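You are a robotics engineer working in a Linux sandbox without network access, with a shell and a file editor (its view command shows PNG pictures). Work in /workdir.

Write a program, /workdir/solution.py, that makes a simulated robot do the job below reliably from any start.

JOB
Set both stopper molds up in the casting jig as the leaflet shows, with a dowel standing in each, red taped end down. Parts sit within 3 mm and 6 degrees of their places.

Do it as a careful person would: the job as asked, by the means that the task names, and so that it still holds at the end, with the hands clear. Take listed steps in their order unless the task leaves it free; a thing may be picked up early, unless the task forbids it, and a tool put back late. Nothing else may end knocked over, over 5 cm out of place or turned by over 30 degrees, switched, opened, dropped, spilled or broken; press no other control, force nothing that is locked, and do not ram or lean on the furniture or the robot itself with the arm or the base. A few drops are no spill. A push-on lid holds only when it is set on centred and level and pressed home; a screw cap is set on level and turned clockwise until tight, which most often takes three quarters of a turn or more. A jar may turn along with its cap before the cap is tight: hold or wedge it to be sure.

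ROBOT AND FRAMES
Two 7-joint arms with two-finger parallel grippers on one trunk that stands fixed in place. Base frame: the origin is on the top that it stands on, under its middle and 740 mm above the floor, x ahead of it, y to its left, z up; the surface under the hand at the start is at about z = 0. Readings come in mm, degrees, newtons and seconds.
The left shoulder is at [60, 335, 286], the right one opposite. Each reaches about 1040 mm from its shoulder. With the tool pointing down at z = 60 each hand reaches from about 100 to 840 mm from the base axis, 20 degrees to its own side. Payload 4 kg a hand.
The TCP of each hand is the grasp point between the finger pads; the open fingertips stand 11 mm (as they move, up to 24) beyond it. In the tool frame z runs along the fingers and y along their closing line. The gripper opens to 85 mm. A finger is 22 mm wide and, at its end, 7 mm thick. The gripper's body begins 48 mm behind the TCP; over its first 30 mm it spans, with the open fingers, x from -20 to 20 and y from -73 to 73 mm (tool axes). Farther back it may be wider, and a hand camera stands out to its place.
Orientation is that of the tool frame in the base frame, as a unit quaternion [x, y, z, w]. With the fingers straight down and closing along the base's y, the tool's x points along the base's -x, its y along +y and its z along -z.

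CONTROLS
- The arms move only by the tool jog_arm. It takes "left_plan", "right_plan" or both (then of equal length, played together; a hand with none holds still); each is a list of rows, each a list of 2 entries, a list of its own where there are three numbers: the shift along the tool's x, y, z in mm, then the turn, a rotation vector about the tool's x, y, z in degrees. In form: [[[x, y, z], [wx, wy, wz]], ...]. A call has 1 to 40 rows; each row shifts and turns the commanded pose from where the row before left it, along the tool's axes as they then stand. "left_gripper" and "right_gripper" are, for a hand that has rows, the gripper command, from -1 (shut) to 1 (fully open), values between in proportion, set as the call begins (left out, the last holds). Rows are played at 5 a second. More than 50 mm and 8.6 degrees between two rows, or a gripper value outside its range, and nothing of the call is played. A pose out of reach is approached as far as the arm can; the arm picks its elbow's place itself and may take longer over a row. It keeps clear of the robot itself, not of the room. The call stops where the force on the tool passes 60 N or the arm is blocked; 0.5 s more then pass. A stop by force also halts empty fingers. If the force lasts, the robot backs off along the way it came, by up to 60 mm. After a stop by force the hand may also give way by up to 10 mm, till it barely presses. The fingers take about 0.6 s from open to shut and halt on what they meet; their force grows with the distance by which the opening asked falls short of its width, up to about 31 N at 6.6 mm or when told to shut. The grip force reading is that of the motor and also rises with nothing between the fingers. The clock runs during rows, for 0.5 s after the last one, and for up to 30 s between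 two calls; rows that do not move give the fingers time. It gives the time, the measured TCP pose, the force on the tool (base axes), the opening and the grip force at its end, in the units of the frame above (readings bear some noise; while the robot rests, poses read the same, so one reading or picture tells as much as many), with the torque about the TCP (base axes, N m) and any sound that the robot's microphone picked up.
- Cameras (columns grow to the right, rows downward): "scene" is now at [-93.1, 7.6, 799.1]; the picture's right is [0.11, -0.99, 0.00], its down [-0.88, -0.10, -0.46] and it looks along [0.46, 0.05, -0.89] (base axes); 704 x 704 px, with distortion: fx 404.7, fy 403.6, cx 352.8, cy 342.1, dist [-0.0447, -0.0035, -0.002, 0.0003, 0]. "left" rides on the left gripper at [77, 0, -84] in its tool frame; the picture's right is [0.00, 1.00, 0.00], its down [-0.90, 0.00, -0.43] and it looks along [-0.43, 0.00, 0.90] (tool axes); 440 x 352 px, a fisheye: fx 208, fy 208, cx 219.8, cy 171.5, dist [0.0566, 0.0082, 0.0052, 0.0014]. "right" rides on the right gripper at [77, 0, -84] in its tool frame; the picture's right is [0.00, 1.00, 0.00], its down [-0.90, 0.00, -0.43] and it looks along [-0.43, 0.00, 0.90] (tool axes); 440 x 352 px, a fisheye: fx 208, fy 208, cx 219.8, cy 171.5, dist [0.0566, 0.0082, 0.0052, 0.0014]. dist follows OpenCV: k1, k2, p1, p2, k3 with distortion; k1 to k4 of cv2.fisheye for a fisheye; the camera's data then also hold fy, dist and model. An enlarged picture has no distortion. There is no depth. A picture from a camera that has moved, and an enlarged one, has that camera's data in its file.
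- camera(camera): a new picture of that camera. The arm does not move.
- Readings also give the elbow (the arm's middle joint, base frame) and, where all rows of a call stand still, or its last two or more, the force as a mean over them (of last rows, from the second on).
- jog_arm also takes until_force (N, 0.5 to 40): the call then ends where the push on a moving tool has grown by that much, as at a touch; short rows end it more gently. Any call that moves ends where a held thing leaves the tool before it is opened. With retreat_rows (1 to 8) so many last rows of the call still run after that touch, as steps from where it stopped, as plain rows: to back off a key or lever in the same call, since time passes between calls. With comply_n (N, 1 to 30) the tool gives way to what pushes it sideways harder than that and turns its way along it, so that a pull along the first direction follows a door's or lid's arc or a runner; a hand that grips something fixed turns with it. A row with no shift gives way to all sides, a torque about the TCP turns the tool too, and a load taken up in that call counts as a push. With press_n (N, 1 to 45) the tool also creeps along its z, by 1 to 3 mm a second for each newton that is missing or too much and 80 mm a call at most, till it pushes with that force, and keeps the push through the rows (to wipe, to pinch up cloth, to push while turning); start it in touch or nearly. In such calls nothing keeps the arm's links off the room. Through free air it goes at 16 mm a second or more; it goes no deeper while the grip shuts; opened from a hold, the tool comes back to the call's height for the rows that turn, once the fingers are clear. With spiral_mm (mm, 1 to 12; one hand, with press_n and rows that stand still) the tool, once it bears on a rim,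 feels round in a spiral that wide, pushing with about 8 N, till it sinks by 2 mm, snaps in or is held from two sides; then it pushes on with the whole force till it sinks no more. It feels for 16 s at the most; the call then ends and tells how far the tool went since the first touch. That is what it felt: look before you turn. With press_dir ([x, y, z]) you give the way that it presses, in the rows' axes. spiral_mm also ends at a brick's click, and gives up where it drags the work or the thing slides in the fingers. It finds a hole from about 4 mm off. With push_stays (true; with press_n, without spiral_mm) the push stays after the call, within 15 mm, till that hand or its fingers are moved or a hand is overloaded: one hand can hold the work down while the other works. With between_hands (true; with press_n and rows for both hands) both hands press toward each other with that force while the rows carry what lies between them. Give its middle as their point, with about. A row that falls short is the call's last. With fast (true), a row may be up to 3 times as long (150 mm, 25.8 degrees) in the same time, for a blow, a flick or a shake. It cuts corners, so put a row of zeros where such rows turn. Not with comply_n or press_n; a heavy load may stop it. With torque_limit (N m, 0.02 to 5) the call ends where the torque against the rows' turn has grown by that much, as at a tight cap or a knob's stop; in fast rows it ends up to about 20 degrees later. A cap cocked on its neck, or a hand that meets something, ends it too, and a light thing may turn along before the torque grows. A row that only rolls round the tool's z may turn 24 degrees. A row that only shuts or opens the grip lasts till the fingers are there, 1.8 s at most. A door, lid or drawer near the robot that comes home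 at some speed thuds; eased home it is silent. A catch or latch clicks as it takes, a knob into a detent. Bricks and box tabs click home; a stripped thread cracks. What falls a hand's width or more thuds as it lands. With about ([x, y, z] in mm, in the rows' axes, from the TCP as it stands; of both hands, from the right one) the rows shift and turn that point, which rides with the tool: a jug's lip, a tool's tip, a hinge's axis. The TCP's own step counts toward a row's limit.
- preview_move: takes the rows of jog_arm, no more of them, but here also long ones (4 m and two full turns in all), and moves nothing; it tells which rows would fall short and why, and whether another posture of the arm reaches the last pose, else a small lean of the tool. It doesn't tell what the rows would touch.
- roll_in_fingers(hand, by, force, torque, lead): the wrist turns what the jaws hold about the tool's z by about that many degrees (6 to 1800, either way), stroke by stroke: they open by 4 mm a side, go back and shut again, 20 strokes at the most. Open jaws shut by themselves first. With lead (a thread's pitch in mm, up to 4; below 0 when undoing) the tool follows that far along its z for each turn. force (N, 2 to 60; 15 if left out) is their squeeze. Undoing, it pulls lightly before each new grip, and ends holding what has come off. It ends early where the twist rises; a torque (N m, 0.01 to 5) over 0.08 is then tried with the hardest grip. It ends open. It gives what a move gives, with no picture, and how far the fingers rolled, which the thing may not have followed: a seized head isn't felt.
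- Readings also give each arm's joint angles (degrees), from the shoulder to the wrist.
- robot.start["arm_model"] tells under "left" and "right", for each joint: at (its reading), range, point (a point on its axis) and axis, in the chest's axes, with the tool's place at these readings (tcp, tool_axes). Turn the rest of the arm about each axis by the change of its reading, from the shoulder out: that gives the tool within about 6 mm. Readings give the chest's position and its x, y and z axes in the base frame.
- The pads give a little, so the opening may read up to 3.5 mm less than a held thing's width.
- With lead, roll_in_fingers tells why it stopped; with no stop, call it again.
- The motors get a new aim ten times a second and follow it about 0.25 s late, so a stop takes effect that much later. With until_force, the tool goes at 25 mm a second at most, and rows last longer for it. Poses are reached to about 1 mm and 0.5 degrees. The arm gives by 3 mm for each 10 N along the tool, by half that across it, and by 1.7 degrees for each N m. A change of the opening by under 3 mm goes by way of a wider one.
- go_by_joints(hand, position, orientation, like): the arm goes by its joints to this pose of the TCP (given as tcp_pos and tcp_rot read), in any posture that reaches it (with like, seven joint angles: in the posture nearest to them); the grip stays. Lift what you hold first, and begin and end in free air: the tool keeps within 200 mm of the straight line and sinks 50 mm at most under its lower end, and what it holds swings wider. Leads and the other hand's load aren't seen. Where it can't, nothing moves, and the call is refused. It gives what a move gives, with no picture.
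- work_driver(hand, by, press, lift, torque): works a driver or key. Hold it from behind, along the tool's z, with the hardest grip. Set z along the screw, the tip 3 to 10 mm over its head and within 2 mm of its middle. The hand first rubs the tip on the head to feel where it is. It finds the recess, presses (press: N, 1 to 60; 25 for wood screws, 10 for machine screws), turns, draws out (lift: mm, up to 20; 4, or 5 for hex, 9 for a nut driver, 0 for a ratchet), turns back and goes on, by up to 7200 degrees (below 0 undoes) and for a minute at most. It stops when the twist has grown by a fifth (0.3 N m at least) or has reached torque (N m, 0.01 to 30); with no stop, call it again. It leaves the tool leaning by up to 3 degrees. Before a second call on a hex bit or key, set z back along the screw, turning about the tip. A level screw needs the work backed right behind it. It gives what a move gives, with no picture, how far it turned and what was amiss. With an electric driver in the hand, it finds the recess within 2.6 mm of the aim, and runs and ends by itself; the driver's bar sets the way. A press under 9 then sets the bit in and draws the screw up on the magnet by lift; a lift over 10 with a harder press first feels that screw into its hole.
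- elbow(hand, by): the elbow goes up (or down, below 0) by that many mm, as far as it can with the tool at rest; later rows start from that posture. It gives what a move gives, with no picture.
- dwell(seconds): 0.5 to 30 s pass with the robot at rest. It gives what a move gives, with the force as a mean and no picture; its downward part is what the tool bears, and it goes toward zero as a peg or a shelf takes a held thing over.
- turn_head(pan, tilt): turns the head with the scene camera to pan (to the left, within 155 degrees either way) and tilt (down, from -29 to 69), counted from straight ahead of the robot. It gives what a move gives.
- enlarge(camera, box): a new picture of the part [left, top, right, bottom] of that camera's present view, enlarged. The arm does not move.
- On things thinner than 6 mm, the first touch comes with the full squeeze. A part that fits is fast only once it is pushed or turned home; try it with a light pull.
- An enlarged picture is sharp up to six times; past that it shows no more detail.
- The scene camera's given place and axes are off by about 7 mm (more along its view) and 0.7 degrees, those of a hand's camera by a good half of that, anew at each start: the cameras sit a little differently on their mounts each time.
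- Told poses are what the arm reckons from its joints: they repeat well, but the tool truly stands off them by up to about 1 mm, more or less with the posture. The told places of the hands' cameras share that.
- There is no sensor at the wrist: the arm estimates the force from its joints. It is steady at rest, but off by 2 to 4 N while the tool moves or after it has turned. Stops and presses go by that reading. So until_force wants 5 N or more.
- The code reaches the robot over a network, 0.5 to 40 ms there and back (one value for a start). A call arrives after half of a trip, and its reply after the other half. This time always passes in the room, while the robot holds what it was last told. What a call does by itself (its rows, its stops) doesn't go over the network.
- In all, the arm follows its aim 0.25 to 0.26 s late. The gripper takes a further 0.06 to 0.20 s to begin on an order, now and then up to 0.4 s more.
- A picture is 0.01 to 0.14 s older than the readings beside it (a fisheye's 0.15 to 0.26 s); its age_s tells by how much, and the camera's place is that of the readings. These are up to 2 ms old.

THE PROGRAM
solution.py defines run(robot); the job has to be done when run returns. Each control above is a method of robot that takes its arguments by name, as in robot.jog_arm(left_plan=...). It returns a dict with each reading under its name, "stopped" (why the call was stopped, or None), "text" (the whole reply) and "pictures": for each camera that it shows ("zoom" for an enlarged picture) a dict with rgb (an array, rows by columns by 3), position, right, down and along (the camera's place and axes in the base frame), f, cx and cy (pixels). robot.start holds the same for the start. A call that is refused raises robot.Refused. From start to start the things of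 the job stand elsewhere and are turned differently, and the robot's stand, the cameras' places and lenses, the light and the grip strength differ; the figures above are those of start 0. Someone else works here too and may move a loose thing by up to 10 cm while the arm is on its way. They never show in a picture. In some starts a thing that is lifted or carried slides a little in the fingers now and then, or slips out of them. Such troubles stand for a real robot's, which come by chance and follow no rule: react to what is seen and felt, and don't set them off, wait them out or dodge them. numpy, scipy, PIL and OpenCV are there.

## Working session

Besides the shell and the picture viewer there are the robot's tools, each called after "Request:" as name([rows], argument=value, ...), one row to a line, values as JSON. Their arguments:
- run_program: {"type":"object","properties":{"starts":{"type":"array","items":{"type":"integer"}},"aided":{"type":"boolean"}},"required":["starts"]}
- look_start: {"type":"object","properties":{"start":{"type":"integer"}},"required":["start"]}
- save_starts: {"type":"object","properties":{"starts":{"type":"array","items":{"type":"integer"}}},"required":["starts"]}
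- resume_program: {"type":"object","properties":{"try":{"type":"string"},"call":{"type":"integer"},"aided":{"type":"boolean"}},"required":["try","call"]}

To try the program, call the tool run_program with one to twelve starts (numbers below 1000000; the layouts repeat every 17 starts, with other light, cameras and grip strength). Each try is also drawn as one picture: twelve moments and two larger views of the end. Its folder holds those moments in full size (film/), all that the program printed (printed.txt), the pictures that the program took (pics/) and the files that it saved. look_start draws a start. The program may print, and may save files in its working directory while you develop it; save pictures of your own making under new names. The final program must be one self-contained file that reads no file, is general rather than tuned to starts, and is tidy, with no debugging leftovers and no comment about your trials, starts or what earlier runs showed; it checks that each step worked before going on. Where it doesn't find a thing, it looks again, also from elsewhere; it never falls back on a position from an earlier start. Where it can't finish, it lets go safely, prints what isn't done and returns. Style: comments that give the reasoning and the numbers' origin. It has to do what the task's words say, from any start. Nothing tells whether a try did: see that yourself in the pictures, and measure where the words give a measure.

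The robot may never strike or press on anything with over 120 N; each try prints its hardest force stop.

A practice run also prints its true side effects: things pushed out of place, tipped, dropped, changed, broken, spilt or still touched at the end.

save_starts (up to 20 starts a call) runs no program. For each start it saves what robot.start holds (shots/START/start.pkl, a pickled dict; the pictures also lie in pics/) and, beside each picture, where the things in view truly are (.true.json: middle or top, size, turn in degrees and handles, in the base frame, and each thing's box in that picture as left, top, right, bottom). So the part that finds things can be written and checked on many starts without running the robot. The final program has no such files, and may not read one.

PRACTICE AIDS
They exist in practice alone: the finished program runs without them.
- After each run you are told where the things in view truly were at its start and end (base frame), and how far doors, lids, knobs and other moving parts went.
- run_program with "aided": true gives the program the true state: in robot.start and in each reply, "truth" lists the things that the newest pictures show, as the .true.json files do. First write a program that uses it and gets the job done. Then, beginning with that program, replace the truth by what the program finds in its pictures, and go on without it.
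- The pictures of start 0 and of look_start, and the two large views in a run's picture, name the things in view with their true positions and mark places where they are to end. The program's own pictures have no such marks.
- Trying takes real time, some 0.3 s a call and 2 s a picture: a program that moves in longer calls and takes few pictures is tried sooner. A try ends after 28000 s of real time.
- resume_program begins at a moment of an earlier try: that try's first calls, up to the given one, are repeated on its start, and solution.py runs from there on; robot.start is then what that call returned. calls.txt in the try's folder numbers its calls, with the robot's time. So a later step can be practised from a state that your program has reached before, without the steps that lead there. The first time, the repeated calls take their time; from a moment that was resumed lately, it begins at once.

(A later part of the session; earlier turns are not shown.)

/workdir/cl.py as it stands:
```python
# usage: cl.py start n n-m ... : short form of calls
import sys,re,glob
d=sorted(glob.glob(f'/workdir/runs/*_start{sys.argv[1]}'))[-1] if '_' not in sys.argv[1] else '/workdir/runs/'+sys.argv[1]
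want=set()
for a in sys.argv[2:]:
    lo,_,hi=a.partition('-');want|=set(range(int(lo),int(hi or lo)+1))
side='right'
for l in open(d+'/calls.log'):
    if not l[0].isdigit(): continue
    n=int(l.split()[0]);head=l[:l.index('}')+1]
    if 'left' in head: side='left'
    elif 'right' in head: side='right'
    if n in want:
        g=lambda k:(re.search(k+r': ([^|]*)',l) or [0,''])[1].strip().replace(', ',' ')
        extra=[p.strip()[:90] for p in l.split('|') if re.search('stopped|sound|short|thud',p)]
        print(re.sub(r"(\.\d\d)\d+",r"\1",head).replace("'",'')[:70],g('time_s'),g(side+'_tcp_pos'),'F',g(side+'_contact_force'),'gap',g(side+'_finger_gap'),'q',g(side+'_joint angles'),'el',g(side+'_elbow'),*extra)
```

```bash
cd /workdir; grep -n "left the fingers\|SABOTAGE" runs/041_start56/log.txt | cut -c1-160; cat lg.sh; cat src/50_arm.py
```

```text
54:115s #72 SABOTAGE mold half T([248.1 89.0 196.2] cam -90 lean 15) 0
55:116s #73 ! travel Trouble('the part left the fingers')
56:116s #73 ! attempt Trouble('the part left the fingers')
89:210s #127 SABOTAGE mold half T([254.9 87.3 156.9] cam 4 lean 45) 0
90:212s #128 ! travel Trouble('the part left the fingers')
91:212s #128 ! attempt Trouble('the part left the fingers')
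125:324s #201 SABOTAGE mold half T([277.1 119.7 208.8] cam -42 lean 45) 0
126:325s #202 ! travel Trouble('the part left the fingers')
127:325s #202 ! set_down Trouble('the part left the fingers')
128:325s #202 ! attempt Trouble('the part left the fingers')
182:507s #318 ! travel Trouble('the part left the fingers')
183:507s #318 ! set_down Trouble('the part left the fingers')
184:507s #318 ! attempt Trouble('the part left the fingers')
#!/bin/bash
# lg.sh start from to [width]: log lines of the latest run of that start between two call numbers
d=$(ls -d /workdir/runs/*_start$1 | tail -1); [[ $1 == *_* ]] && d=/workdir/runs/$1
awk -v a=$2 -v b=$3 '/^[0-9]+s #/{n=substr($2,2)+0} n>=a&&n<=b' $d/log.txt | cut -c1-${4:-200}
# ---------------------------------------------------------------------------
# The robot: its cameras and arms.
# ---------------------------------------------------------------------------

class Trouble(Exception):
    """A step did not work out; it may be tried again after a fresh look."""


class Impasse(Exception):
    """The job cannot go on."""


# The hand camera's place in the tool frame, from the robot's description.
HAND_CAMERA = pose((77, 0, -84), (turn(y=-25.5) @ turn(z=90))[:3, :3])
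OPEN = 85.0             # the gripper's widest opening
FULL_REACH = 1050.0     # the 1040 mm of the robot's description, rounded up
EASY_REACH = 400.0      # so far from its base an arm is neither stretched nor folded up, at any height
LINK_BALL = 56 * unit(corners(*[(-1, 0, 1)] * 3))      # swept from joint to joint, it holds an arm's link


def pointing_down(x, y, z, yaw):
    """The tool straight down; at yaw 0 it closes along y with its camera on the robot's side."""
    return shift(x, y, z) @ turn(z=yaw) @ turn(y=180)


class Camera:
    """Takes enlarged pictures of places in the room, and knows its own error and colour cast."""

    def __init__(self, robot, name, arms):
        self.robot, self.name, self.arms = robot, name, arms
        self.lens = robot.start["pictures"][name]
        self.size = np.array(self.lens["rgb"].shape[1::-1])
        self.told = np.eye(4)           # its pose as the robot tells it
        self.correction = np.eye(4)     # from there to its true pose
        self.grey = np.ones(3)          # the colour in which it shows the table
        self.balance(self.lens["rgb"].reshape(-1, 3).astype(float))

    def balance(self, colours):
        """Takes the middle one of the pale colours for that of the grey table."""
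        pale = colours[np.ptp(colours, axis=1) < 0.25 * colours.max(1)]
        if len(pale) > 100:
            self.grey = np.median(pale / pale.mean(1, keepdims=True), axis=0) * np.median(pale)

    def enlarge(self, box):
        picture = self.robot.enlarge(camera=self.name, box=[int(b) for b in box])["pictures"]["zoom"]
        if self.name == "scene":
            axes = np.c_[picture["right"], picture["down"], picture["along"]]
            self.told = pose(picture["position"], Rotation.from_matrix(axes).as_matrix())
        return View(picture, self)

    def wide(self, points=None):
        """All that it sees, or all round the points.  The bare table in it sets the white balance."""
        view = self.enlarge([0, 0, *self.size]) if points is None else self.frame(points)
        table = carry(inverse(view.pose), corners(range(100, 500, 8), range(-450, 450, 8), [0]))
        table = table[view.shows(table)]
        if len(table):
            self.balance(sample(view.rgb, view.pixels(table)[None])[0])
        return view

    def frame(self, points, margin=8.0):
        return self.enlarge(self.box(points, margin))

    def box(self, points, margin):
        """The part of its picture that holds these points (base frame) and `margin` mm round them."""
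        lens = self.lens
        points = carry(inverse(self.told @ self.correction), points)
        points = (points[:, None] + corners(span(2 * margin), span(2 * margin), [0])).reshape(1, -1, 3)
        points[..., 2] = points[..., 2].clip(20)
        matrix = np.array([[lens["f"], 0, lens["cx"]], [0, lens["fy"], lens["cy"]], [0, 0, 1]])
        project = cv2.fisheye.projectPoints if lens["model"] == "fisheye" else cv2.projectPoints
        uv = project(points, np.zeros(3), np.zeros(3), matrix, np.array(lens["dist"], float))[0]
        low, high = (np.clip(end(uv.reshape(-1, 2), axis=0), 0, self.size) for end in (np.min, np.max))
        # More than six times enlarged, a picture only grows blurred.
        extent = np.maximum(high - low, self.size[0] / 6)
        low = np.clip((low + high - extent) / 2, 0, self.size - extent)
        return np.r_[low, low + extent]

    def calibrate(self, seen, jig, doubt):
        """Sets the correction for which the sightings of the jig agree.

        Each is the camera's told pose and the jig's corners in its frame.  Gives the jig's pose,
        which may have been off by `doubt` mm, and the misfit left (mm).  The cameras' spreads
        are those of the robot's description.
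        """
        spread = np.array([7, 7, 10, 0.7, 0.7, 0.7]) * (1 if self.name == "scene" else 0.6)

        def jig_at(u):
            return jig.moved(doubt * np.array([u[6], u[7], 0, 0, 0, u[8] / 15]))

        def misfit(u):
            # The points of one sighting share an error of about 0.3 mm: together they count as one.
            return np.concatenate([u] + [
                (carry(told @ nudge(u[:6] * spread), points) - jig_at(u).points).ravel() / 0.3 / len(points) ** 0.5
                for told, points in seen])

        best = least_squares(misfit, np.zeros(9))
        self.correction = nudge(best.x[:6] * spread)
        return jig_at(best.x).pose, 0.3 * norm(best.fun[9:]) / max(len(seen), 1) ** 0.5


class Linkage:
    """An arm with its third joint at 0: the elbow then stands straight above the line from
    shoulder to wrist, well clear of the table, and the joint angles have a closed form."""

    def __init__(self, model, chest):
        axes, points, T = [], [], chest
        for axis, point, angle in zip(model["axis"], model["point"], model["at"]):
            axes.append(T[:3, :3] @ axis)
            points.append(carry(T, point))
            T = T @ shift(*point) @ turn(*-angle * unit(np.array(axis))) @ shift(*-np.array(point))
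        # With all readings at 0 the arm points straight up, and each axis lies along y or z.
        self.signs = np.sign(np.sum(axes, axis=1))
        self.shoulder = np.r_[points[0][:2], points[1][2]]
        self.upper, self.fore = points[3][2] - points[1][2], points[5][2] - points[3][2]
        self.aside = points[5][1] - points[0][1]
        tool = T @ pose(model["tcp"], np.transpose(model["tool_axes"]))
        self.tool = shift(z=tool[2, 3] - points[5][2]) @ turn(z=heading(tool[:3, 0]))
        self.limits = np.array(model["range"], float)

    def frames(self, q):
        """The poses of elbow, wrist and tool."""
        a = q * self.signs
        elbow = shift(*self.shoulder) @ turn(z=a[0]) @ turn(y=a[1]) @ shift(0, self.aside, self.upper)
        wrist = elbow @ turn(y=a[3]) @ shift(z=self.fore)
        return elbow, wrist, wrist @ turn(z=a[4]) @ turn(y=a[5]) @ turn(z=a[6]) @ self.tool

    def postures(self, T):
        """The two sets of joint angles (wrist bent either way) that come nearest to the tool pose."""
        goal = T @ inverse(self.tool)
        v = goal[:3, 3] - self.shoulder
        out = np.sqrt(max(v[0] ** 2 + v[1] ** 2 - self.aside ** 2, 1))
        cosine = (out ** 2 + v[2] ** 2 - self.upper ** 2 - self.fore ** 2) / (2 * self.upper * self.fore)
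        bend = np.arccos(np.clip(cosine, -1, 1))
        lean = heading([v[2], out]) - heading([self.upper + self.fore * np.cos(bend), self.fore * np.sin(bend)])
        a = np.array([heading(v) - heading([out, self.aside]), lean, 0, np.degrees(bend), 0, 0, 0])
        rest = inverse(self.frames(a * self.signs)[1]) @ goal
        found = []
        for way in (1, -1):
            a[4] = heading(way * rest[:2, 2])
            a[5] = way * heading([rest[2, 2], norm(rest[:2, 2])])
            a[6] = heading((turn(y=-a[5]) @ turn(z=-a[4]) @ rest)[:3, 0])
            found.append(a * self.signs)
        return found

    def allows(self, q):
        """Whether the joints keep room for the elbow's drift, which turns the first joint the most
        and the elbow's own not at all.  Nearly straight, the arm would follow rows badly."""
        room = np.array([40, 5, 0, 1, 10, 4, 10])
        return bool(np.all((q > self.limits[:, 0] + room) & (q < self.limits[:, 1] - room)) and q[3] > 20)

    def cloud(self, q):
        """Points all round the upper arm and the forearm."""
        elbow, wrist, _ = self.frames(q)
        axis = np.r_[np.linspace(self.shoulder, elbow[:3, 3], 9), np.linspace(elbow[:3, 3], wrist[:3, 3], 9)]
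        return (axis[:, None] + LINK_BALL).reshape(-1, 3)


class Arm:
    """Moves one hand through poses given in the base frame."""

    # Just within the robot's limits of 50 mm and 8.6 degrees for a row, and 40 rows for a call.
    ROW_MM, ROW_DEGREES, ROWS = 48.0, 8.3, 40
    ROWS_A_SECOND = 5

    def __init__(self, robot, side, arms):
        self.robot, self.side = robot, side
        start = robot.start
        chest = pose(start["chest position"], np.transpose(start["chest axes"]))
        self.linkage = Linkage(start["arm_model"][side], chest)
        self.camera = Camera(robot, side, arms)
        self.note(start)
        self.aim = self.tcp             # the commanded pose, as far as it is known
        self.opening = OPEN
        # Out to its own side and above all that stands about, the arm hides the least from the head.
        self.outward = np.sign(self.linkage.shoulder[1])
        self.rest = pointing_down(150, 790 * self.outward, 380, 150 * self.outward)

    def note(self, reply):
        """Takes the readings from the robot's reply."""
        self.reply = reply
        self.tcp = pose(self.read("tcp_pos"), Rotation.from_quat(self.read("tcp_rot")).as_matrix())
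        self.gap = float(self.read("finger_gap"))
        self.camera.told = self.tcp @ HAND_CAMERA

    def read(self, name):
        return np.array(self.reply[f"{self.side}_{name}"], float)

    def body(self):
        """The hand and the links as they stand now."""
        joints = [self.linkage.shoulder * [1, 1, 0], self.linkage.shoulder, self.read("elbow"),
                  (self.tcp @ inverse(self.linkage.tool))[:3, 3]]
        links = Shape("arm", None, [Solid(np.r_[a + LINK_BALL, b + LINK_BALL]) for a, b in chain(joints)], [])
        return [Thing(hand(round(self.gap)), self.tcp), Thing(links, np.eye(4))]

    def rows(self, poses, mm, degrees):
        """Rows of at most that size which lead from the present aim through the poses."""
        steps = [inverse(a) @ b for a, b in chain([self.aim] + between([self.aim] + poses, mm, degrees))]
        return [[step[:3, 3].tolist(), rotvec(step).tolist()] for step in steps]

    def jog(self, poses, speed=240.0, **options):
        """Goes through the poses at up to `speed` mm/s.  Gives why it was stopped, or None."""
        rows = self.rows(poses, min(speed / self.ROWS_A_SECOND, self.ROW_MM), self.ROW_DEGREES)
        for first in range(0, len(rows), self.ROWS):
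            self.note(self.robot.jog_arm(**{f"{self.side}_plan": rows[first:first + self.ROWS],
                                            f"{self.side}_gripper": 2 * self.opening / OPEN - 1}, **options))
            if self.reply["stopped"]:
                # After a stop the robot takes the place where it stands as its aim.
                self.aim = self.tcp
                return self.reply["stopped"]
        mm, degrees = apart(poses[-1], self.tcp)
        # Rows count from the aim, so the least error in its turn grows to millimetres on a long way.
        # Beyond the arm's own scatter, the reading tells the aim better than the reckoning does.
        self.aim = self.tcp if mm > 1.8 or degrees > 0.8 else poses[-1]
        return "it fell short" if mm > 20 or degrees > 8 else None

    def can_follow(self, poses):
        """Asks the robot, which knows the arm's present posture; a preview takes long rows."""
        rows = self.rows(poses, 1000, 120)
        try:
            return "fall short" not in self.robot.preview_move(**{f"{self.side}_plan": rows})["text"]
        except self.robot.Refused:
            return False

    def swing(self, begin, goal):
        """Poses along an even turn of all joints, which keeps each of them within its range.

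        The arc is cut off where it would lead farther ahead than needed, toward the room's wall.
        """
        q0, q1 = self.linkage.postures(begin)[0], self.linkage.postures(goal)[0]
        # With its elbow elsewhere, the real arm may stand where the last joint here has wrapped.
        actual = self.read("joint angles")
        q0[6] = actual[6] + wrap(q0[6] - actual[6])
        count = int(np.abs(q1 - q0).max() / 20) + 1
        poses = [self.linkage.frames(q)[2] for q in np.linspace(q0, q1, count + 1)[1:-1]]
        farthest = max(begin[0, 3], goal[0, 3], self.linkage.shoulder[0] + EASY_REACH)
        return [shift(x=min(farthest - T[0, 3], 0)) @ T for T in poses] + [goal]

    def grip(self, opening):
        """Sets the fingers; a single row that stands still lasts until they are there."""
        self.opening = min(opening, OPEN)
        self.jog([self.aim])

    def by_joints(self, goal):
        """Goes to the goal in the posture that the plans reckon with.  Gives whether it could."""
        try:
            self.note(self.robot.go_by_joints(
                hand=self.side, position=goal[:3, 3].tolist(), like=self.linkage.postures(goal)[0].tolist(),
                orientation=Rotation.from_matrix(goal[:3, :3]).as_quat().tolist()))
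        except self.robot.Refused:
            return False
        self.aim = self.tcp if self.reply["stopped"] else goal
        return not self.reply["stopped"]

    def at_rest(self):
        """Whether it is out at its side, with the wrist bent the way that the plans reckon with."""
        planned = self.linkage.postures(self.rest)[0]
        return apart(self.tcp, self.rest)[0] < 20 and planned[5] * self.read("joint angles")[5] > 0

    def raise_elbow(self):
        """The elbow drifts aside as the arm moves; the plans reckon with it at its highest."""
        highest = self.linkage.frames(self.linkage.postures(self.tcp)[0])[0][2, 3]
        for _ in range(3):
            if self.read("elbow")[2] < highest - 15:
                self.note(self.robot.elbow(hand=self.side, by=200))

    def settle(self):
        """A picture is up to 0.26 s older than its readings, so the arm has to stand that long."""
        self.note(self.robot.dwell(seconds=0.5))
```

```bash
cd /workdir && cat src/65_plan.py
```

```text
# ---------------------------------------------------------------------------
# The leaflet's steps, and how to take hold of a part for one of them.
# ---------------------------------------------------------------------------

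@dataclass(eq=False)
class Step:
    name: str
    shape: Shape
    place: np.ndarray   # the part's pose in the jig's frame, whose y points away from the robot
    entry: float        # how far above its place it meets what it has to fit into
    clear: float        # and how far above it is clear of all its neighbours
    snug: float = 0.0   # how far it is then pushed back, to leave the next part all the play


def leaflet_steps():
    depth, mold_top = JIG_TOP - JIG_FLOOR, JIG_FLOOR + HALF_TOP
    bar, floor = JIG_FLOOR + SHOULDER, JIG_FLOOR + HALF_FLOOR

    def both(name, shape, x, place, entry, clear=0, snug=0):
        return [Step(f"{side} {name}", shape, shift(s * x) @ place, entry, max(entry, clear), snug)
                for s, side in zip(SIDES, ("left", "right"))]

    # A half is 21.8 mm thick in a pocket of 45.1.  The rear one goes in with room behind it, and is
    # then pushed back by a little more than that room; the front one aims at the middle of what is left.
    return [*both("rear mold half", HALF, MOLD_X, shift(0, 10.7, JIG_FLOOR) @ turn(z=180), depth, snug=1.8),
            *both("front mold half", HALF, MOLD_X, shift(0, -10.6, JIG_FLOOR), depth, HALF_TOP),
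            Step("collar", COLLAR, shift(z=JIG_TOP), mold_top - JIG_TOP, mold_top - JIG_TOP),
            *both("upright", UPRIGHT, UPRIGHT_X, shift(z=JIG_FLOOR), depth),
            Step("bridge bar", BAR, shift(z=bar), TENON_TOP - SHOULDER, TENON_TOP - SHOULDER),
            *both("dowel", DOWEL, MOLD_X, shift(z=floor), bar + BAR_HEIGHT - floor)]


STEPS = leaflet_steps()

# Where the pads may bear on each part: a point between them, the axis along which they close,
# and a cost.  The first is the natural one; the others serve for a part that has fallen over.
# Costs only rank the choices: 1 is about as bad as leaning the hand by 15 degrees.
GRIPS = {
    COLLAR: [((x, 0, 10), 1, abs(x) / 10) for x in (0, -25, 25)] + [((0, y, 10), 2, 4) for y in (-15, 15)],
    HALF: [((0, -3, 34), 0, 0), ((0, 2, 30), 0, 2)] + [((s * 19, 0, 34), 1, 4) for s in SIDES],
    BAR: [((x, 0, 10), axis, abs(x) / 10) for axis in (1, 2) for x in (0, -25, 25, -70, 70)],
    UPRIGHT: [((0, 0, z), axis, (78 - z) / 12 + (axis == 0) / 2) for axis in (1, 0) for z in (78, 50)],
    DOWEL: [((0, 0, z), 1, cost) for z, cost in ((140, 0), (162, 2), (85, 2), (20, 3))],
}
RELEASE = 10.0      # by how much the fingers open to let a part go: the pads' give of 3.5 mm, and room
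# The least room for the hand: round loose things, whose places are known to about 2 mm, and at
# the jig, where they are known to 1 mm.
ROOM_TO_PICK, ROOM_TO_PUT = 2.5, 1.5


@dataclass(eq=False)
class Grasp:
    tool: np.ndarray    # the tool's pose in the part's frame
    width: float
    cost: float


@functools.lru_cache(maxsize=None)
def grasps(shape):
    """All ways to hold the shape: round each grip in steps of 15 degrees, deeper or less, or aside."""
    found = []
    for point, axis, cost in GRIPS[shape]:
        width = shape.size[axis]
        closing = (turn(z=90), np.eye(4), turn(x=90))[axis]
        # On a plate 20 mm thick the fingertips stay 3 mm short of its underside.
        deepest = 7 if shape in (COLLAR, BAR) else 13
        asides = (0, -4, 4) + (-10, 10) * (shape is DOWEL)
        for angle, less, aside, flip in itertools.product(range(0, 360, 15), (0, 4, 9.8), asides, (0, 180)):
            tool = (shift(*point) @ closing @ turn(y=angle)
                    @ shift(aside, 0, deepest - less - fingertip(width)) @ turn(z=flip))
            found += [Grasp(roll @ tool, width, cost + less / 4 + abs(aside) / 6)
                      for roll in (shape.symmetries[:6] if shape is DOWEL else [np.eye(4)])]
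    return found


@dataclass
class Plan:
    arm: Arm
    part: Thing
    grasp: Grasp
    opening: float
    lift: np.ndarray    # the shift that takes the part up
    goal: np.ndarray    # the part's pose in the end
    cost: float

    @property
    def ends(self):
        """The tool's poses where it takes the part and where it leaves it."""
        return self.part.pose @ self.grasp.tool, self.goal @ self.grasp.tool


@dataclass
class Drag:
    arm: Arm
    part: Thing
    touch: np.ndarray   # the tool's pose as its tip comes down on the part
    way: np.ndarray


def lean(T):
    """The tool's angle from straight down."""
    return np.degrees(np.arccos(np.clip(-T[..., 2, 2], -1, 1)))


def stretch(arm, point):
    """How far the point is from the arm's most comfortable reach."""
    return abs(norm((point - arm.linkage.shoulder)[..., :2], axis=-1) - EASY_REACH)


def raised(arm, T, rise):
    """The pose so much higher: straight up if the arm reaches there, else at a slant toward its base."""
    inward = unit((arm.linkage.shoulder - T[:3, 3])[:2])
    poses = [shift(*slant * rise * inward, rise) @ T for slant in (0, 0.4, 0.8)]
    return next((P for P in poses if arm.linkage.allows(arm.linkage.postures(P)[0])), poses[0])


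def ways_to_right(part):
    """Lists of attitudes in which to set a part down so that it is handier than now, the best list first."""
    shape = part.shape
    lists = [shape.rests[:1]]
    if shape in (COLLAR, BAR):
        # Held by its faces, a plate cannot be laid flat; let go at 40 degrees, it settles flat.
        tipped = [turn(x=s * 40) @ shape.rests[0] for s in SIDES]
        lists.append([shift(z=-carry(T, shape.points)[:, 2].min()) @ T for T in tipped])
    # What stands on its head has to be laid on its side first.
    uprightness = max((part.pose @ s)[2, 2] for s in shape.symmetries)
    lists.append([rest for rest in shape.rests[1:] if rest[2, 2] > max(uprightness - 0.5, -0.5)])
    # Of the poses that are all the same for the shape, take the one that needs the least tipping.
    return [[max((rest @ s for s in shape.symmetries), key=lambda T: T[2, :3] @ part.pose[2, :3]) for rest in rests]
            for rests in lists if rests]


def above_table(T, grasp):
    """Whether the fingertips stay 2 mm above the table; to get round a dowel they have to go lower."""
    return carry(T, hand(round(grasp.width)).points)[:, 2].min() > (0.5 if grasp.width < 10 else 2)


class Planner:
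    """Chooses part, arm and grasp: as upright as can be, and with room round the hand at both ends."""

    LOOK, HIGH = 70.0, 140.0    # how far back from the grasp the hand takes its close and its wide look

    def __init__(self, table):
        self.table = table
        self.failures = []      # (arm, tool pose) at either end of each plan that went wrong

    def pick_up(self, arm, part, grasp):
        """(cost, opening, lift) of taking the part so, or None."""
        table, T, shut = self.table, part.pose @ grasp.tool, hand(round(grasp.width))
        way_in = [T @ shift(z=-back) for back in (0, 25, self.LOOK)]
        # A tenth of the hand's points is enough to rule most grasps out quickly.
        if not (above_table(T, grasp) and table.room(shut.cloud[::10], [T], part) > ROOM_TO_PICK
                and table.reaches(arm, *way_in)):
            return None
        choices = []
        # The fingers open 10 mm wider on each side than the part, or 5 where a neighbour is close.
        for slack in (10, 5):
            opening = round(grasp.width + 2 * slack)
            cloud = hand(opening).cloud
            room = table.room(cloud, way_in, part)
            if room > ROOM_TO_PICK and min(clearance(carry(W, cloud), [part]) for W in way_in[:2]) > 3:
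                choices.append((0.4 * max(0, 14 - room) + 0.2 * (10 - slack), opening))
            if room > 14:
                break
        if choices:
            held = np.r_[shut.cloud, carry(inverse(grasp.tool), part.shape.cloud)]
            # It may touch a neighbour where it stands, but has to come no nearer on the way up.
            least = min(3, table.room(held, [T], part)) - 1.5
            # Straight up, or else back along the fingers, as from under the trunk's bracket.
            for way in (np.array([0, 0, 1.0]), -T[:3, 2]):
                way_up = [shift(*way * far) @ T for far in (12, 25, 40, 55)]
                if way[2] > 0.3 and table.reaches(arm, way_up[-1]) and table.room(held, way_up, part) > least:
                    return (*min(choices), 40 * way)
        return None

    def put_down(self, arm, part, grasp, goal, clear):
        """The cost of bringing the part to its goal in that grasp, or None."""
        T, shut = goal @ grasp.tool, hand(round(grasp.width))
        way_in, way_out = [shift(z=clear + 25) @ T, shift(z=clear / 2) @ T, T], [T, T @ shift(z=-self.LOOK)]
        if not (above_table(T, grasp) and self.table.room(shut.cloud[::10], [T], part) > ROOM_TO_PUT
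                and self.table.reaches(arm, *way_in, *way_out)):
            return None
        room = self.table.room(shut.cloud, way_in, part)
        if room > ROOM_TO_PUT:
            room = min(room, self.table.room(hand(round(grasp.width + RELEASE)).cloud, way_out, part))
        return 0.2 * max(0, 8 - room) if room > ROOM_TO_PUT else None

    def open_spots(self, part):
        """Three spots on bare table, not far from the part, which a hand reaches from many sides."""
        table, cloud, rated, found = self.table, hand(OPEN).cloud[::15], [], []
        for spot in corners(range(170, 540, 40), range(-380, 390, 40), [0]):
            if table.room(np.r_[arc(20, 10), arc(45, 10)], [shift(*spot)], part) > WELL_CLEAR:
                leaning = [pointing_down(*spot[:2], 50, yaw) @ turn(y=-45) for yaw in range(0, 360, 45)]
                sides = sum(table.room(cloud, [T], part) > 10 and any(table.reaches(arm, T) for arm in table.arms)
                            for T in leaning)
                rated.append((norm(spot - part.middle) / 200 - sides, spot))
        for _, spot in sorted(rated, key=lambda entry: entry[0]):
            if all(norm(spot - other) > 70 for other in found):
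                found.append(spot)
        return found[:3]

    def free_places(self, part, spots, rests):
        """New poses for the part, with its grip over one of the spots and room all round."""
        shape = part.shape
        poses = [shift(*spot) @ turn(z=yaw) @ shift(*-carry(rest, GRIPS[shape][0][0])[:2]) @ rest
                 for spot in spots for rest in rests for yaw in range(0, 360, 45)]
        return [T for T in poses if self.table.room(shape.cloud, [T], part) > WELL_CLEAR
                and not near(part, Thing(shape, T), 30, 30)]

    def failed(self, arm, T):
        """How often something went wrong with the tool near that pose."""
        return sum(a is arm and np.less(apart(T, other), (30, 40)).all() for a, other in self.failures)

    def plan(self, part, goals, clear, favourite):
        """The cheapest plan that brings the part to one of the goals, or None.

        The hand may lean as far as level.  A grasp that has gone wrong twice is left out.
        """
        arms, holds = self.table.arms, grasps(part.shape)
        holds = [g for g in holds if lean(part.pose @ g.tool) < 92 and above_table(part.pose @ g.tool, g)]
        if not (holds and goals):
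            return None
        tools = np.array([grasp.tool for grasp in holds])
        ends = part.pose @ tools, np.array(goals)[:, None] @ tools
        # The square shares a quarter turn evenly between both ends.
        awkward = [g.cost for g in holds] + sum(lean(T) / 20 + (lean(T) / 30) ** 2 for T in ends)
        # From less than 30 degrees above it, the hand's camera cannot tell where over its goal a part is.
        awkward += 4 * (0.5 - ends[1][..., 2, :3] @ unit(HAND_CAMERA[:3, 3])).clip(0)
        awkward[lean(ends[1]) > 92] = np.inf
        costs = np.array([awkward + sum((stretch(arm, T[..., :3, 3]) / 200) ** 2 for T in ends)
                          + 0.5 * (arm is not favourite) for arm in arms])

        @functools.lru_cache(maxsize=None)
        def pick_up(arm, grasp):
            return self.failed(arm, part.pose @ grasp.tool) < 2 and self.pick_up(arm, part, grasp)

        best = None
        for a, g, h in zip(*np.unravel_index(np.argsort(costs, axis=None, kind="stable"), costs.shape)):
            cost, arm, goal, grasp = costs[a, g, h], arms[a], goals[g], holds[h]
            # The slow checks only add to a cost; a little more is not worth going through all options.
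            if cost + 1.5 >= (best.cost if best else np.inf):
                break
            last = self.put_down(arm, part, grasp, goal, clear) if pick_up(arm, grasp) else None
            if last is not None:
                first, opening, lift = pick_up(arm, grasp)
                plan = Plan(arm, part, grasp, opening, lift, goal, cost + first + last)
                plan.cost += sum(self.failed(arm, end) for end in plan.ends)
                if not best or plan.cost < best.cost:
                    best = plan
        return best

    def drag(self, part):
        """How shut fingers can press on the part and draw it to where its grip has more room, or None."""
        table, shape = self.table, part.shape
        cloud = carry(part.pose, shape.cloud)
        grip = cloud[norm(shape.cloud - GRIPS[shape][0][0], axis=1) < 15 + np.median(shape.size) / 2]
        # Room is needed for the fingers at the grip, for lifting, and for the open hand's body above.
        needs = (1, grip), (0.5, cloud + [0, 0, 50]), (0.3, arc(75, 110, *grip.mean(0)[:2]))
        top = max(cloud, key=lambda point: point[2] - norm((point - part.middle)[:2]))
        along = heading(part.pose[:3, np.argmax(shape.size * norm(part.pose[:2, :3], axis=0))])

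        def cost(way):
            reach = min(stretch(arm, part.middle + way) for arm in table.arms)
            room = sum(weight * table.room(points, [shift(*way)], part) for weight, points in needs)
            return norm(way) / 30 + (reach / 100) ** 2 - room

        # Drawn sideways, a dowel would roll out from under the fingers.
        ways = [way for far in (30, 60, 100, 150, 200, 270)
                for way in arc(far, 0, angles=along + np.arange(0, 360, 180 if shape is DOWEL else 30))]
        tip = ring(span(22), span(14), fingertip(0))
        touches = []
        for tilt, aside, yaw in itertools.product((0, 25, 50), (0, -4.5, 4.5), range(0, 360, 45)):
            T = pointing_down(0, 0, 0, along + yaw) @ turn(y=-tilt)
            lowest = carry(T, tip)[carry(T, tip)[:, 2] < carry(T, tip)[:, 2].min() + 0.1].mean(0)
            touches.append(shift(*top - lowest) @ T @ shift(y=aside))
        least = min(3, table.room(cloud, [np.eye(4)], part)) - 2
        for way in sorted((way for way in ways if cost(way) < cost(np.zeros(3)) - 2), key=cost):
            path = between([np.eye(4), shift(*way)], mm=15)
            if table.room(cloud, path, part) > least:
                for T, arm in itertools.product(touches, sorted(table.arms, key=lambda arm: stretch(arm, top))):
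                    poses = [T @ shift(z=-self.LOOK), T] + [S @ T for S in path]
                    if (self.failed(arm, T) < 2 and table.reaches(arm, poses[0], T, poses[-1])
                            and all(table.room(hand(0).cloud, [P], part) > 1 for P in poses)):
                        return Drag(arm, part, T, way)
        return None

    def routes(self, arm, goal, load):
        """Ways up, across and down to the goal that keep clear of all things, the best first.

        load is what the hand holds, in the tool frame.
        """
        cloud = hand(round(arm.gap if load else max(arm.gap, arm.opening))).cloud
        if load:
            cloud = np.r_[cloud, carry(load.pose, load.shape.cloud)]
        ends = arm.aim, goal
        # Someone may have moved a loose part by 10 cm since it was seen.
        strays = [Thing(Shape("", None, [post(100 + norm(t.shape.size[:2]) / 2, (0, t.points[:, 2].max()))], []),
                        shift(*t.middle[:2])) for t in self.table.loose + self.table.lost if t.shape is not DOWEL]

        def from_things(T):
            return min(self.table.room(cloud, [T]), carry(T, cloud)[:, 2].min())

        def from_strays(T):
            return clearance(carry(T, cloud), strays)

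        # Where the way begins or ends in a narrow place, the margin builds up from there.
        narrows = {room: [(T[:2, 3], room(T) - 1.5) for T in ends] for room in (from_things, from_strays)}

        def clear(poses, margins):
            return self.table.reaches(arm, *poses[1:]) and all(
                room(T) >= min(margin, *[least + 0.1 * norm(T[:2, 3] - end) for end, least in narrows[room]])
                for room, margin in margins.items() for T in between(poses))

        def stations(T, margins, detours):
            """The poses to which the hand can go straight from that end, to swing across from there."""
            poses = [raised(arm, T, rise) for rise in (20, 45, 75, 110, 150, 200, 260)]
            return [T] + [P for P in poses + [shift(*way) @ T for way in detours] if clear([T, P], margins)]

        def effort(pair):
            # A level way is preferred to a slanting one, which passes lower over what may have gone unseen.
            return sum(apart(P, T)[0] for P, T in zip(pair, ends)) + 2 * abs(pair[0][2, 3] - pair[1][2, 3])

        # 22 mm leave room for a load that slides down, and for the corners that the arm cuts.
        # Failing that it goes closer, and at last by a detour, as from under an overhang.
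        aside = [way for rise in (50, 160) for way in arc(130, rise, angles=range(0, 360, 45))]
        for margins, detours in (({from_strays: 8, from_things: 22}, []), ({from_things: 22}, []),
                                 ({from_things: 8}, []), ({from_things: WELL_CLEAR}, aside)):
            for begin, end in sorted(itertools.product(*[stations(T, margins, detours) for T in ends]), key=effort):
                across = [begin] + arm.swing(begin, end)
                if clear(across, margins):
                    yield across[begin is arm.aim:] + [goal]
```

```bash
cd /workdir && ./lg.sh 56 300 345 170 | head -50; python cl.py 56 316-319; grep -n "cannot follow" runs/041_start63/log.txt | head -3 | cut -c1-100
```

```text
457s #302 in place? <mold half [246.0 32.2 33.3] yaw 89.6 up [0 0 1]> q0.94 f0.94 e281 [0.71 0.47]
457s #302 > attempt left front mold half
457s #302 choose -> Plan(right <mold half [68.3 184.9 23.6] yaw -74.7 up [-0 -0 1]> tcp [73.3 166.6 45.4] lean 0/0 cam -75/-135 w 22 gc 4.0 open 42 cost 5.8) (16.0)
457s #302 > travel T([73.3 166.6 185.4] cam -75 lean 0)
480s #306   confirm <mold half [68.3 184.9 23.6] yaw -74.7 up [-0 -0 1]> <mold half [68.8 185.8 23.0] yaw -75.0 up [0 0 1]> q0.91 f1.00 e27
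483s #309 look_at -> <mold half [68.7 185.7 23.1] yaw -74.8 up [0 0 1]> q0.99 f1.00 e198 (0.5)
488s #312 look_at -> <mold half [68.7 185.9 23.7] yaw -74.9 up [0 0 1]> q0.99 f1.00 e165 (0.5)
491s #314 > set_down T([292.1 297.9 0] cam -135 lean 180)
491s #314 > travel T([278.0 285.1 84.0] cam -135 lean 1)
506s #317 STOPPED stopped in row 19 (right hand): the held thing left the tool; the commanded pose is now the measured one
506s #317 SOUND thud
507s #318 ! travel Trouble('the part left the fingers')
507s #318 ! set_down Trouble('the part left the fingers')
507s #318 ! attempt Trouble('the part left the fingers')
507s #318 > survey
507s #318 > travel T([150.0 -790.0 380.0] cam 30 lean 0)
516s #323   confirm <dowel [250.2 -135.4 88.2] yaw -89.9 up [-0 -0 1]> <dowel [250.6 -135.0 88.2] yaw -89.9 up [-0 -0 1]> q1.00 f0.97 e14
516s #323   confirm <dowel [250.3 -215.5 88.3] yaw -89.9 up [-0 -0 1]> <dowel [250.7 -215.2 88.3] yaw -89.9 up [0 0 1]> q1.00 f0.97 e16
516s #323   confirm <collar [442.7 409.1 9.39] yaw 141.7 up [-0 -0 1]> <collar [442.5 409.3 9.93] yaw 141.6 up [-0 0 1]> q0.87 f1.00 e50
516s #323   confirm <bridge bar [369.8 61.3 9.96] yaw 90.5 up [0 -0 1]> <bridge bar [370.1 61.9 10.02] yaw 90.5 up [0 -0 1]> q0.98 f0.98 e71
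516s #323   confirm <upright [447.0 -217.2 62.1] yaw 111.7 up [0 0 1]> <upright [447.6 -216.7 62.0] yaw 109.9 up [-0 -0 1]> q1.00 f1.00 e32
516s #323   confirm <upright [409.2 -296.1 62.5] yaw 83.7 up [0 0 1]> <upright [409.8 -295.8 62.0] yaw 83.5 up [-0 -0 1]> q0.94 f0.99 e30
516s #323   confirm <mold half [320.9 154.8 25.2] yaw -140.0 up [-1 -0 0]> <mold half [321.7 155.7 24.9] yaw -30.0 up [-1 0 0]> q1.00 f1.00 e25
516s #323 > inspect mold half [258.1 201.6 0]
516s #324 > travel T([265.2 194.5 235.0] cam -45 lean 0)
523s #328 > travel T([248.1 201.6 235.0] cam 180 lean 0)
530s #332   anyhow <mold half [333.4 153.3 23.6] yaw 169.9 up [0.89 0.46 -0.01]> q0.70 f0.60 e40
530s #332 > travel T([150.0 790.0 380.0] cam -30 lean 0)
567s #335   placed <mold half [245.9 127.6 33.4] yaw 89.9 up [0 0 1]> q0.82 f0.77 e104 [0.27 0.21]
567s #336   placed <mold half [245.7 32.1 33.7] yaw 89.6 up [-0 0.01 1]> q0.80 f0.82 e110 [0.56 0.31]
567s #336 > attempt left front mold half
567s #336 choose -> Plan(right <mold half [320.9 154.8 25.2] yaw -140.0 up [-1 -0 0]> tcp [317.9 136.5 51.8] lean 45/45 cam -99/90 w 22 gc 4.0 open 42 cost 18.5) (8.1)
567s #336 > travel T([302.0 38.8 150.9] cam -99 lean 45)
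316 jog_arm {right_plan: 40, right_gripper: -1.0} 501.9 [181.3 187.5 343.6] F [1.2 -2.4 1.1] gap 21.9 q [63.7 33.7 -26.6 56.5 13.7 92.7 32.9] el [168.0 -125.2 637.1]
317 jog_arm {right_plan: 26, right_gripper: -1.0} 506.1 [244.0 189.0 338.4] F [2.8 -3.5 4.5] gap 0.0 q [50.8 41.1 -48.2 51.7 28.6 97.0 137.6] el [239.1 -123.0 605.8] heard: thud stopped in row 19 (right hand): the held thing left the tool; the commanded pose is now th
318 jog_arm {right_plan: 1, right_gripper: np.float64(-0.25)} 507.2 [244.1 188.8 340.5] F [1.6 -3.6 5.2] gap 32.1 q [50.9 41.1 -48.2 51.3 28.6 97.4 137.7] el [238.0 -123.0 606.1]
319 elbow {hand: right, by: 200} 509.2 [243.9 188.9 340.6] F [1.5 -2.1 2.7] gap 32.1 q [65.3 34.9 -10.0 52.2 4.7 93.4 151.3] el [165.0 -114.1 632.2]
169:392s #297 ! travel Trouble('the arm cannot follow its way')
170:392s #297 ! attempt Trouble('the arm cannot follow its way')
179:397s #307 ! travel Trouble('the arm cannot follow its way')
```

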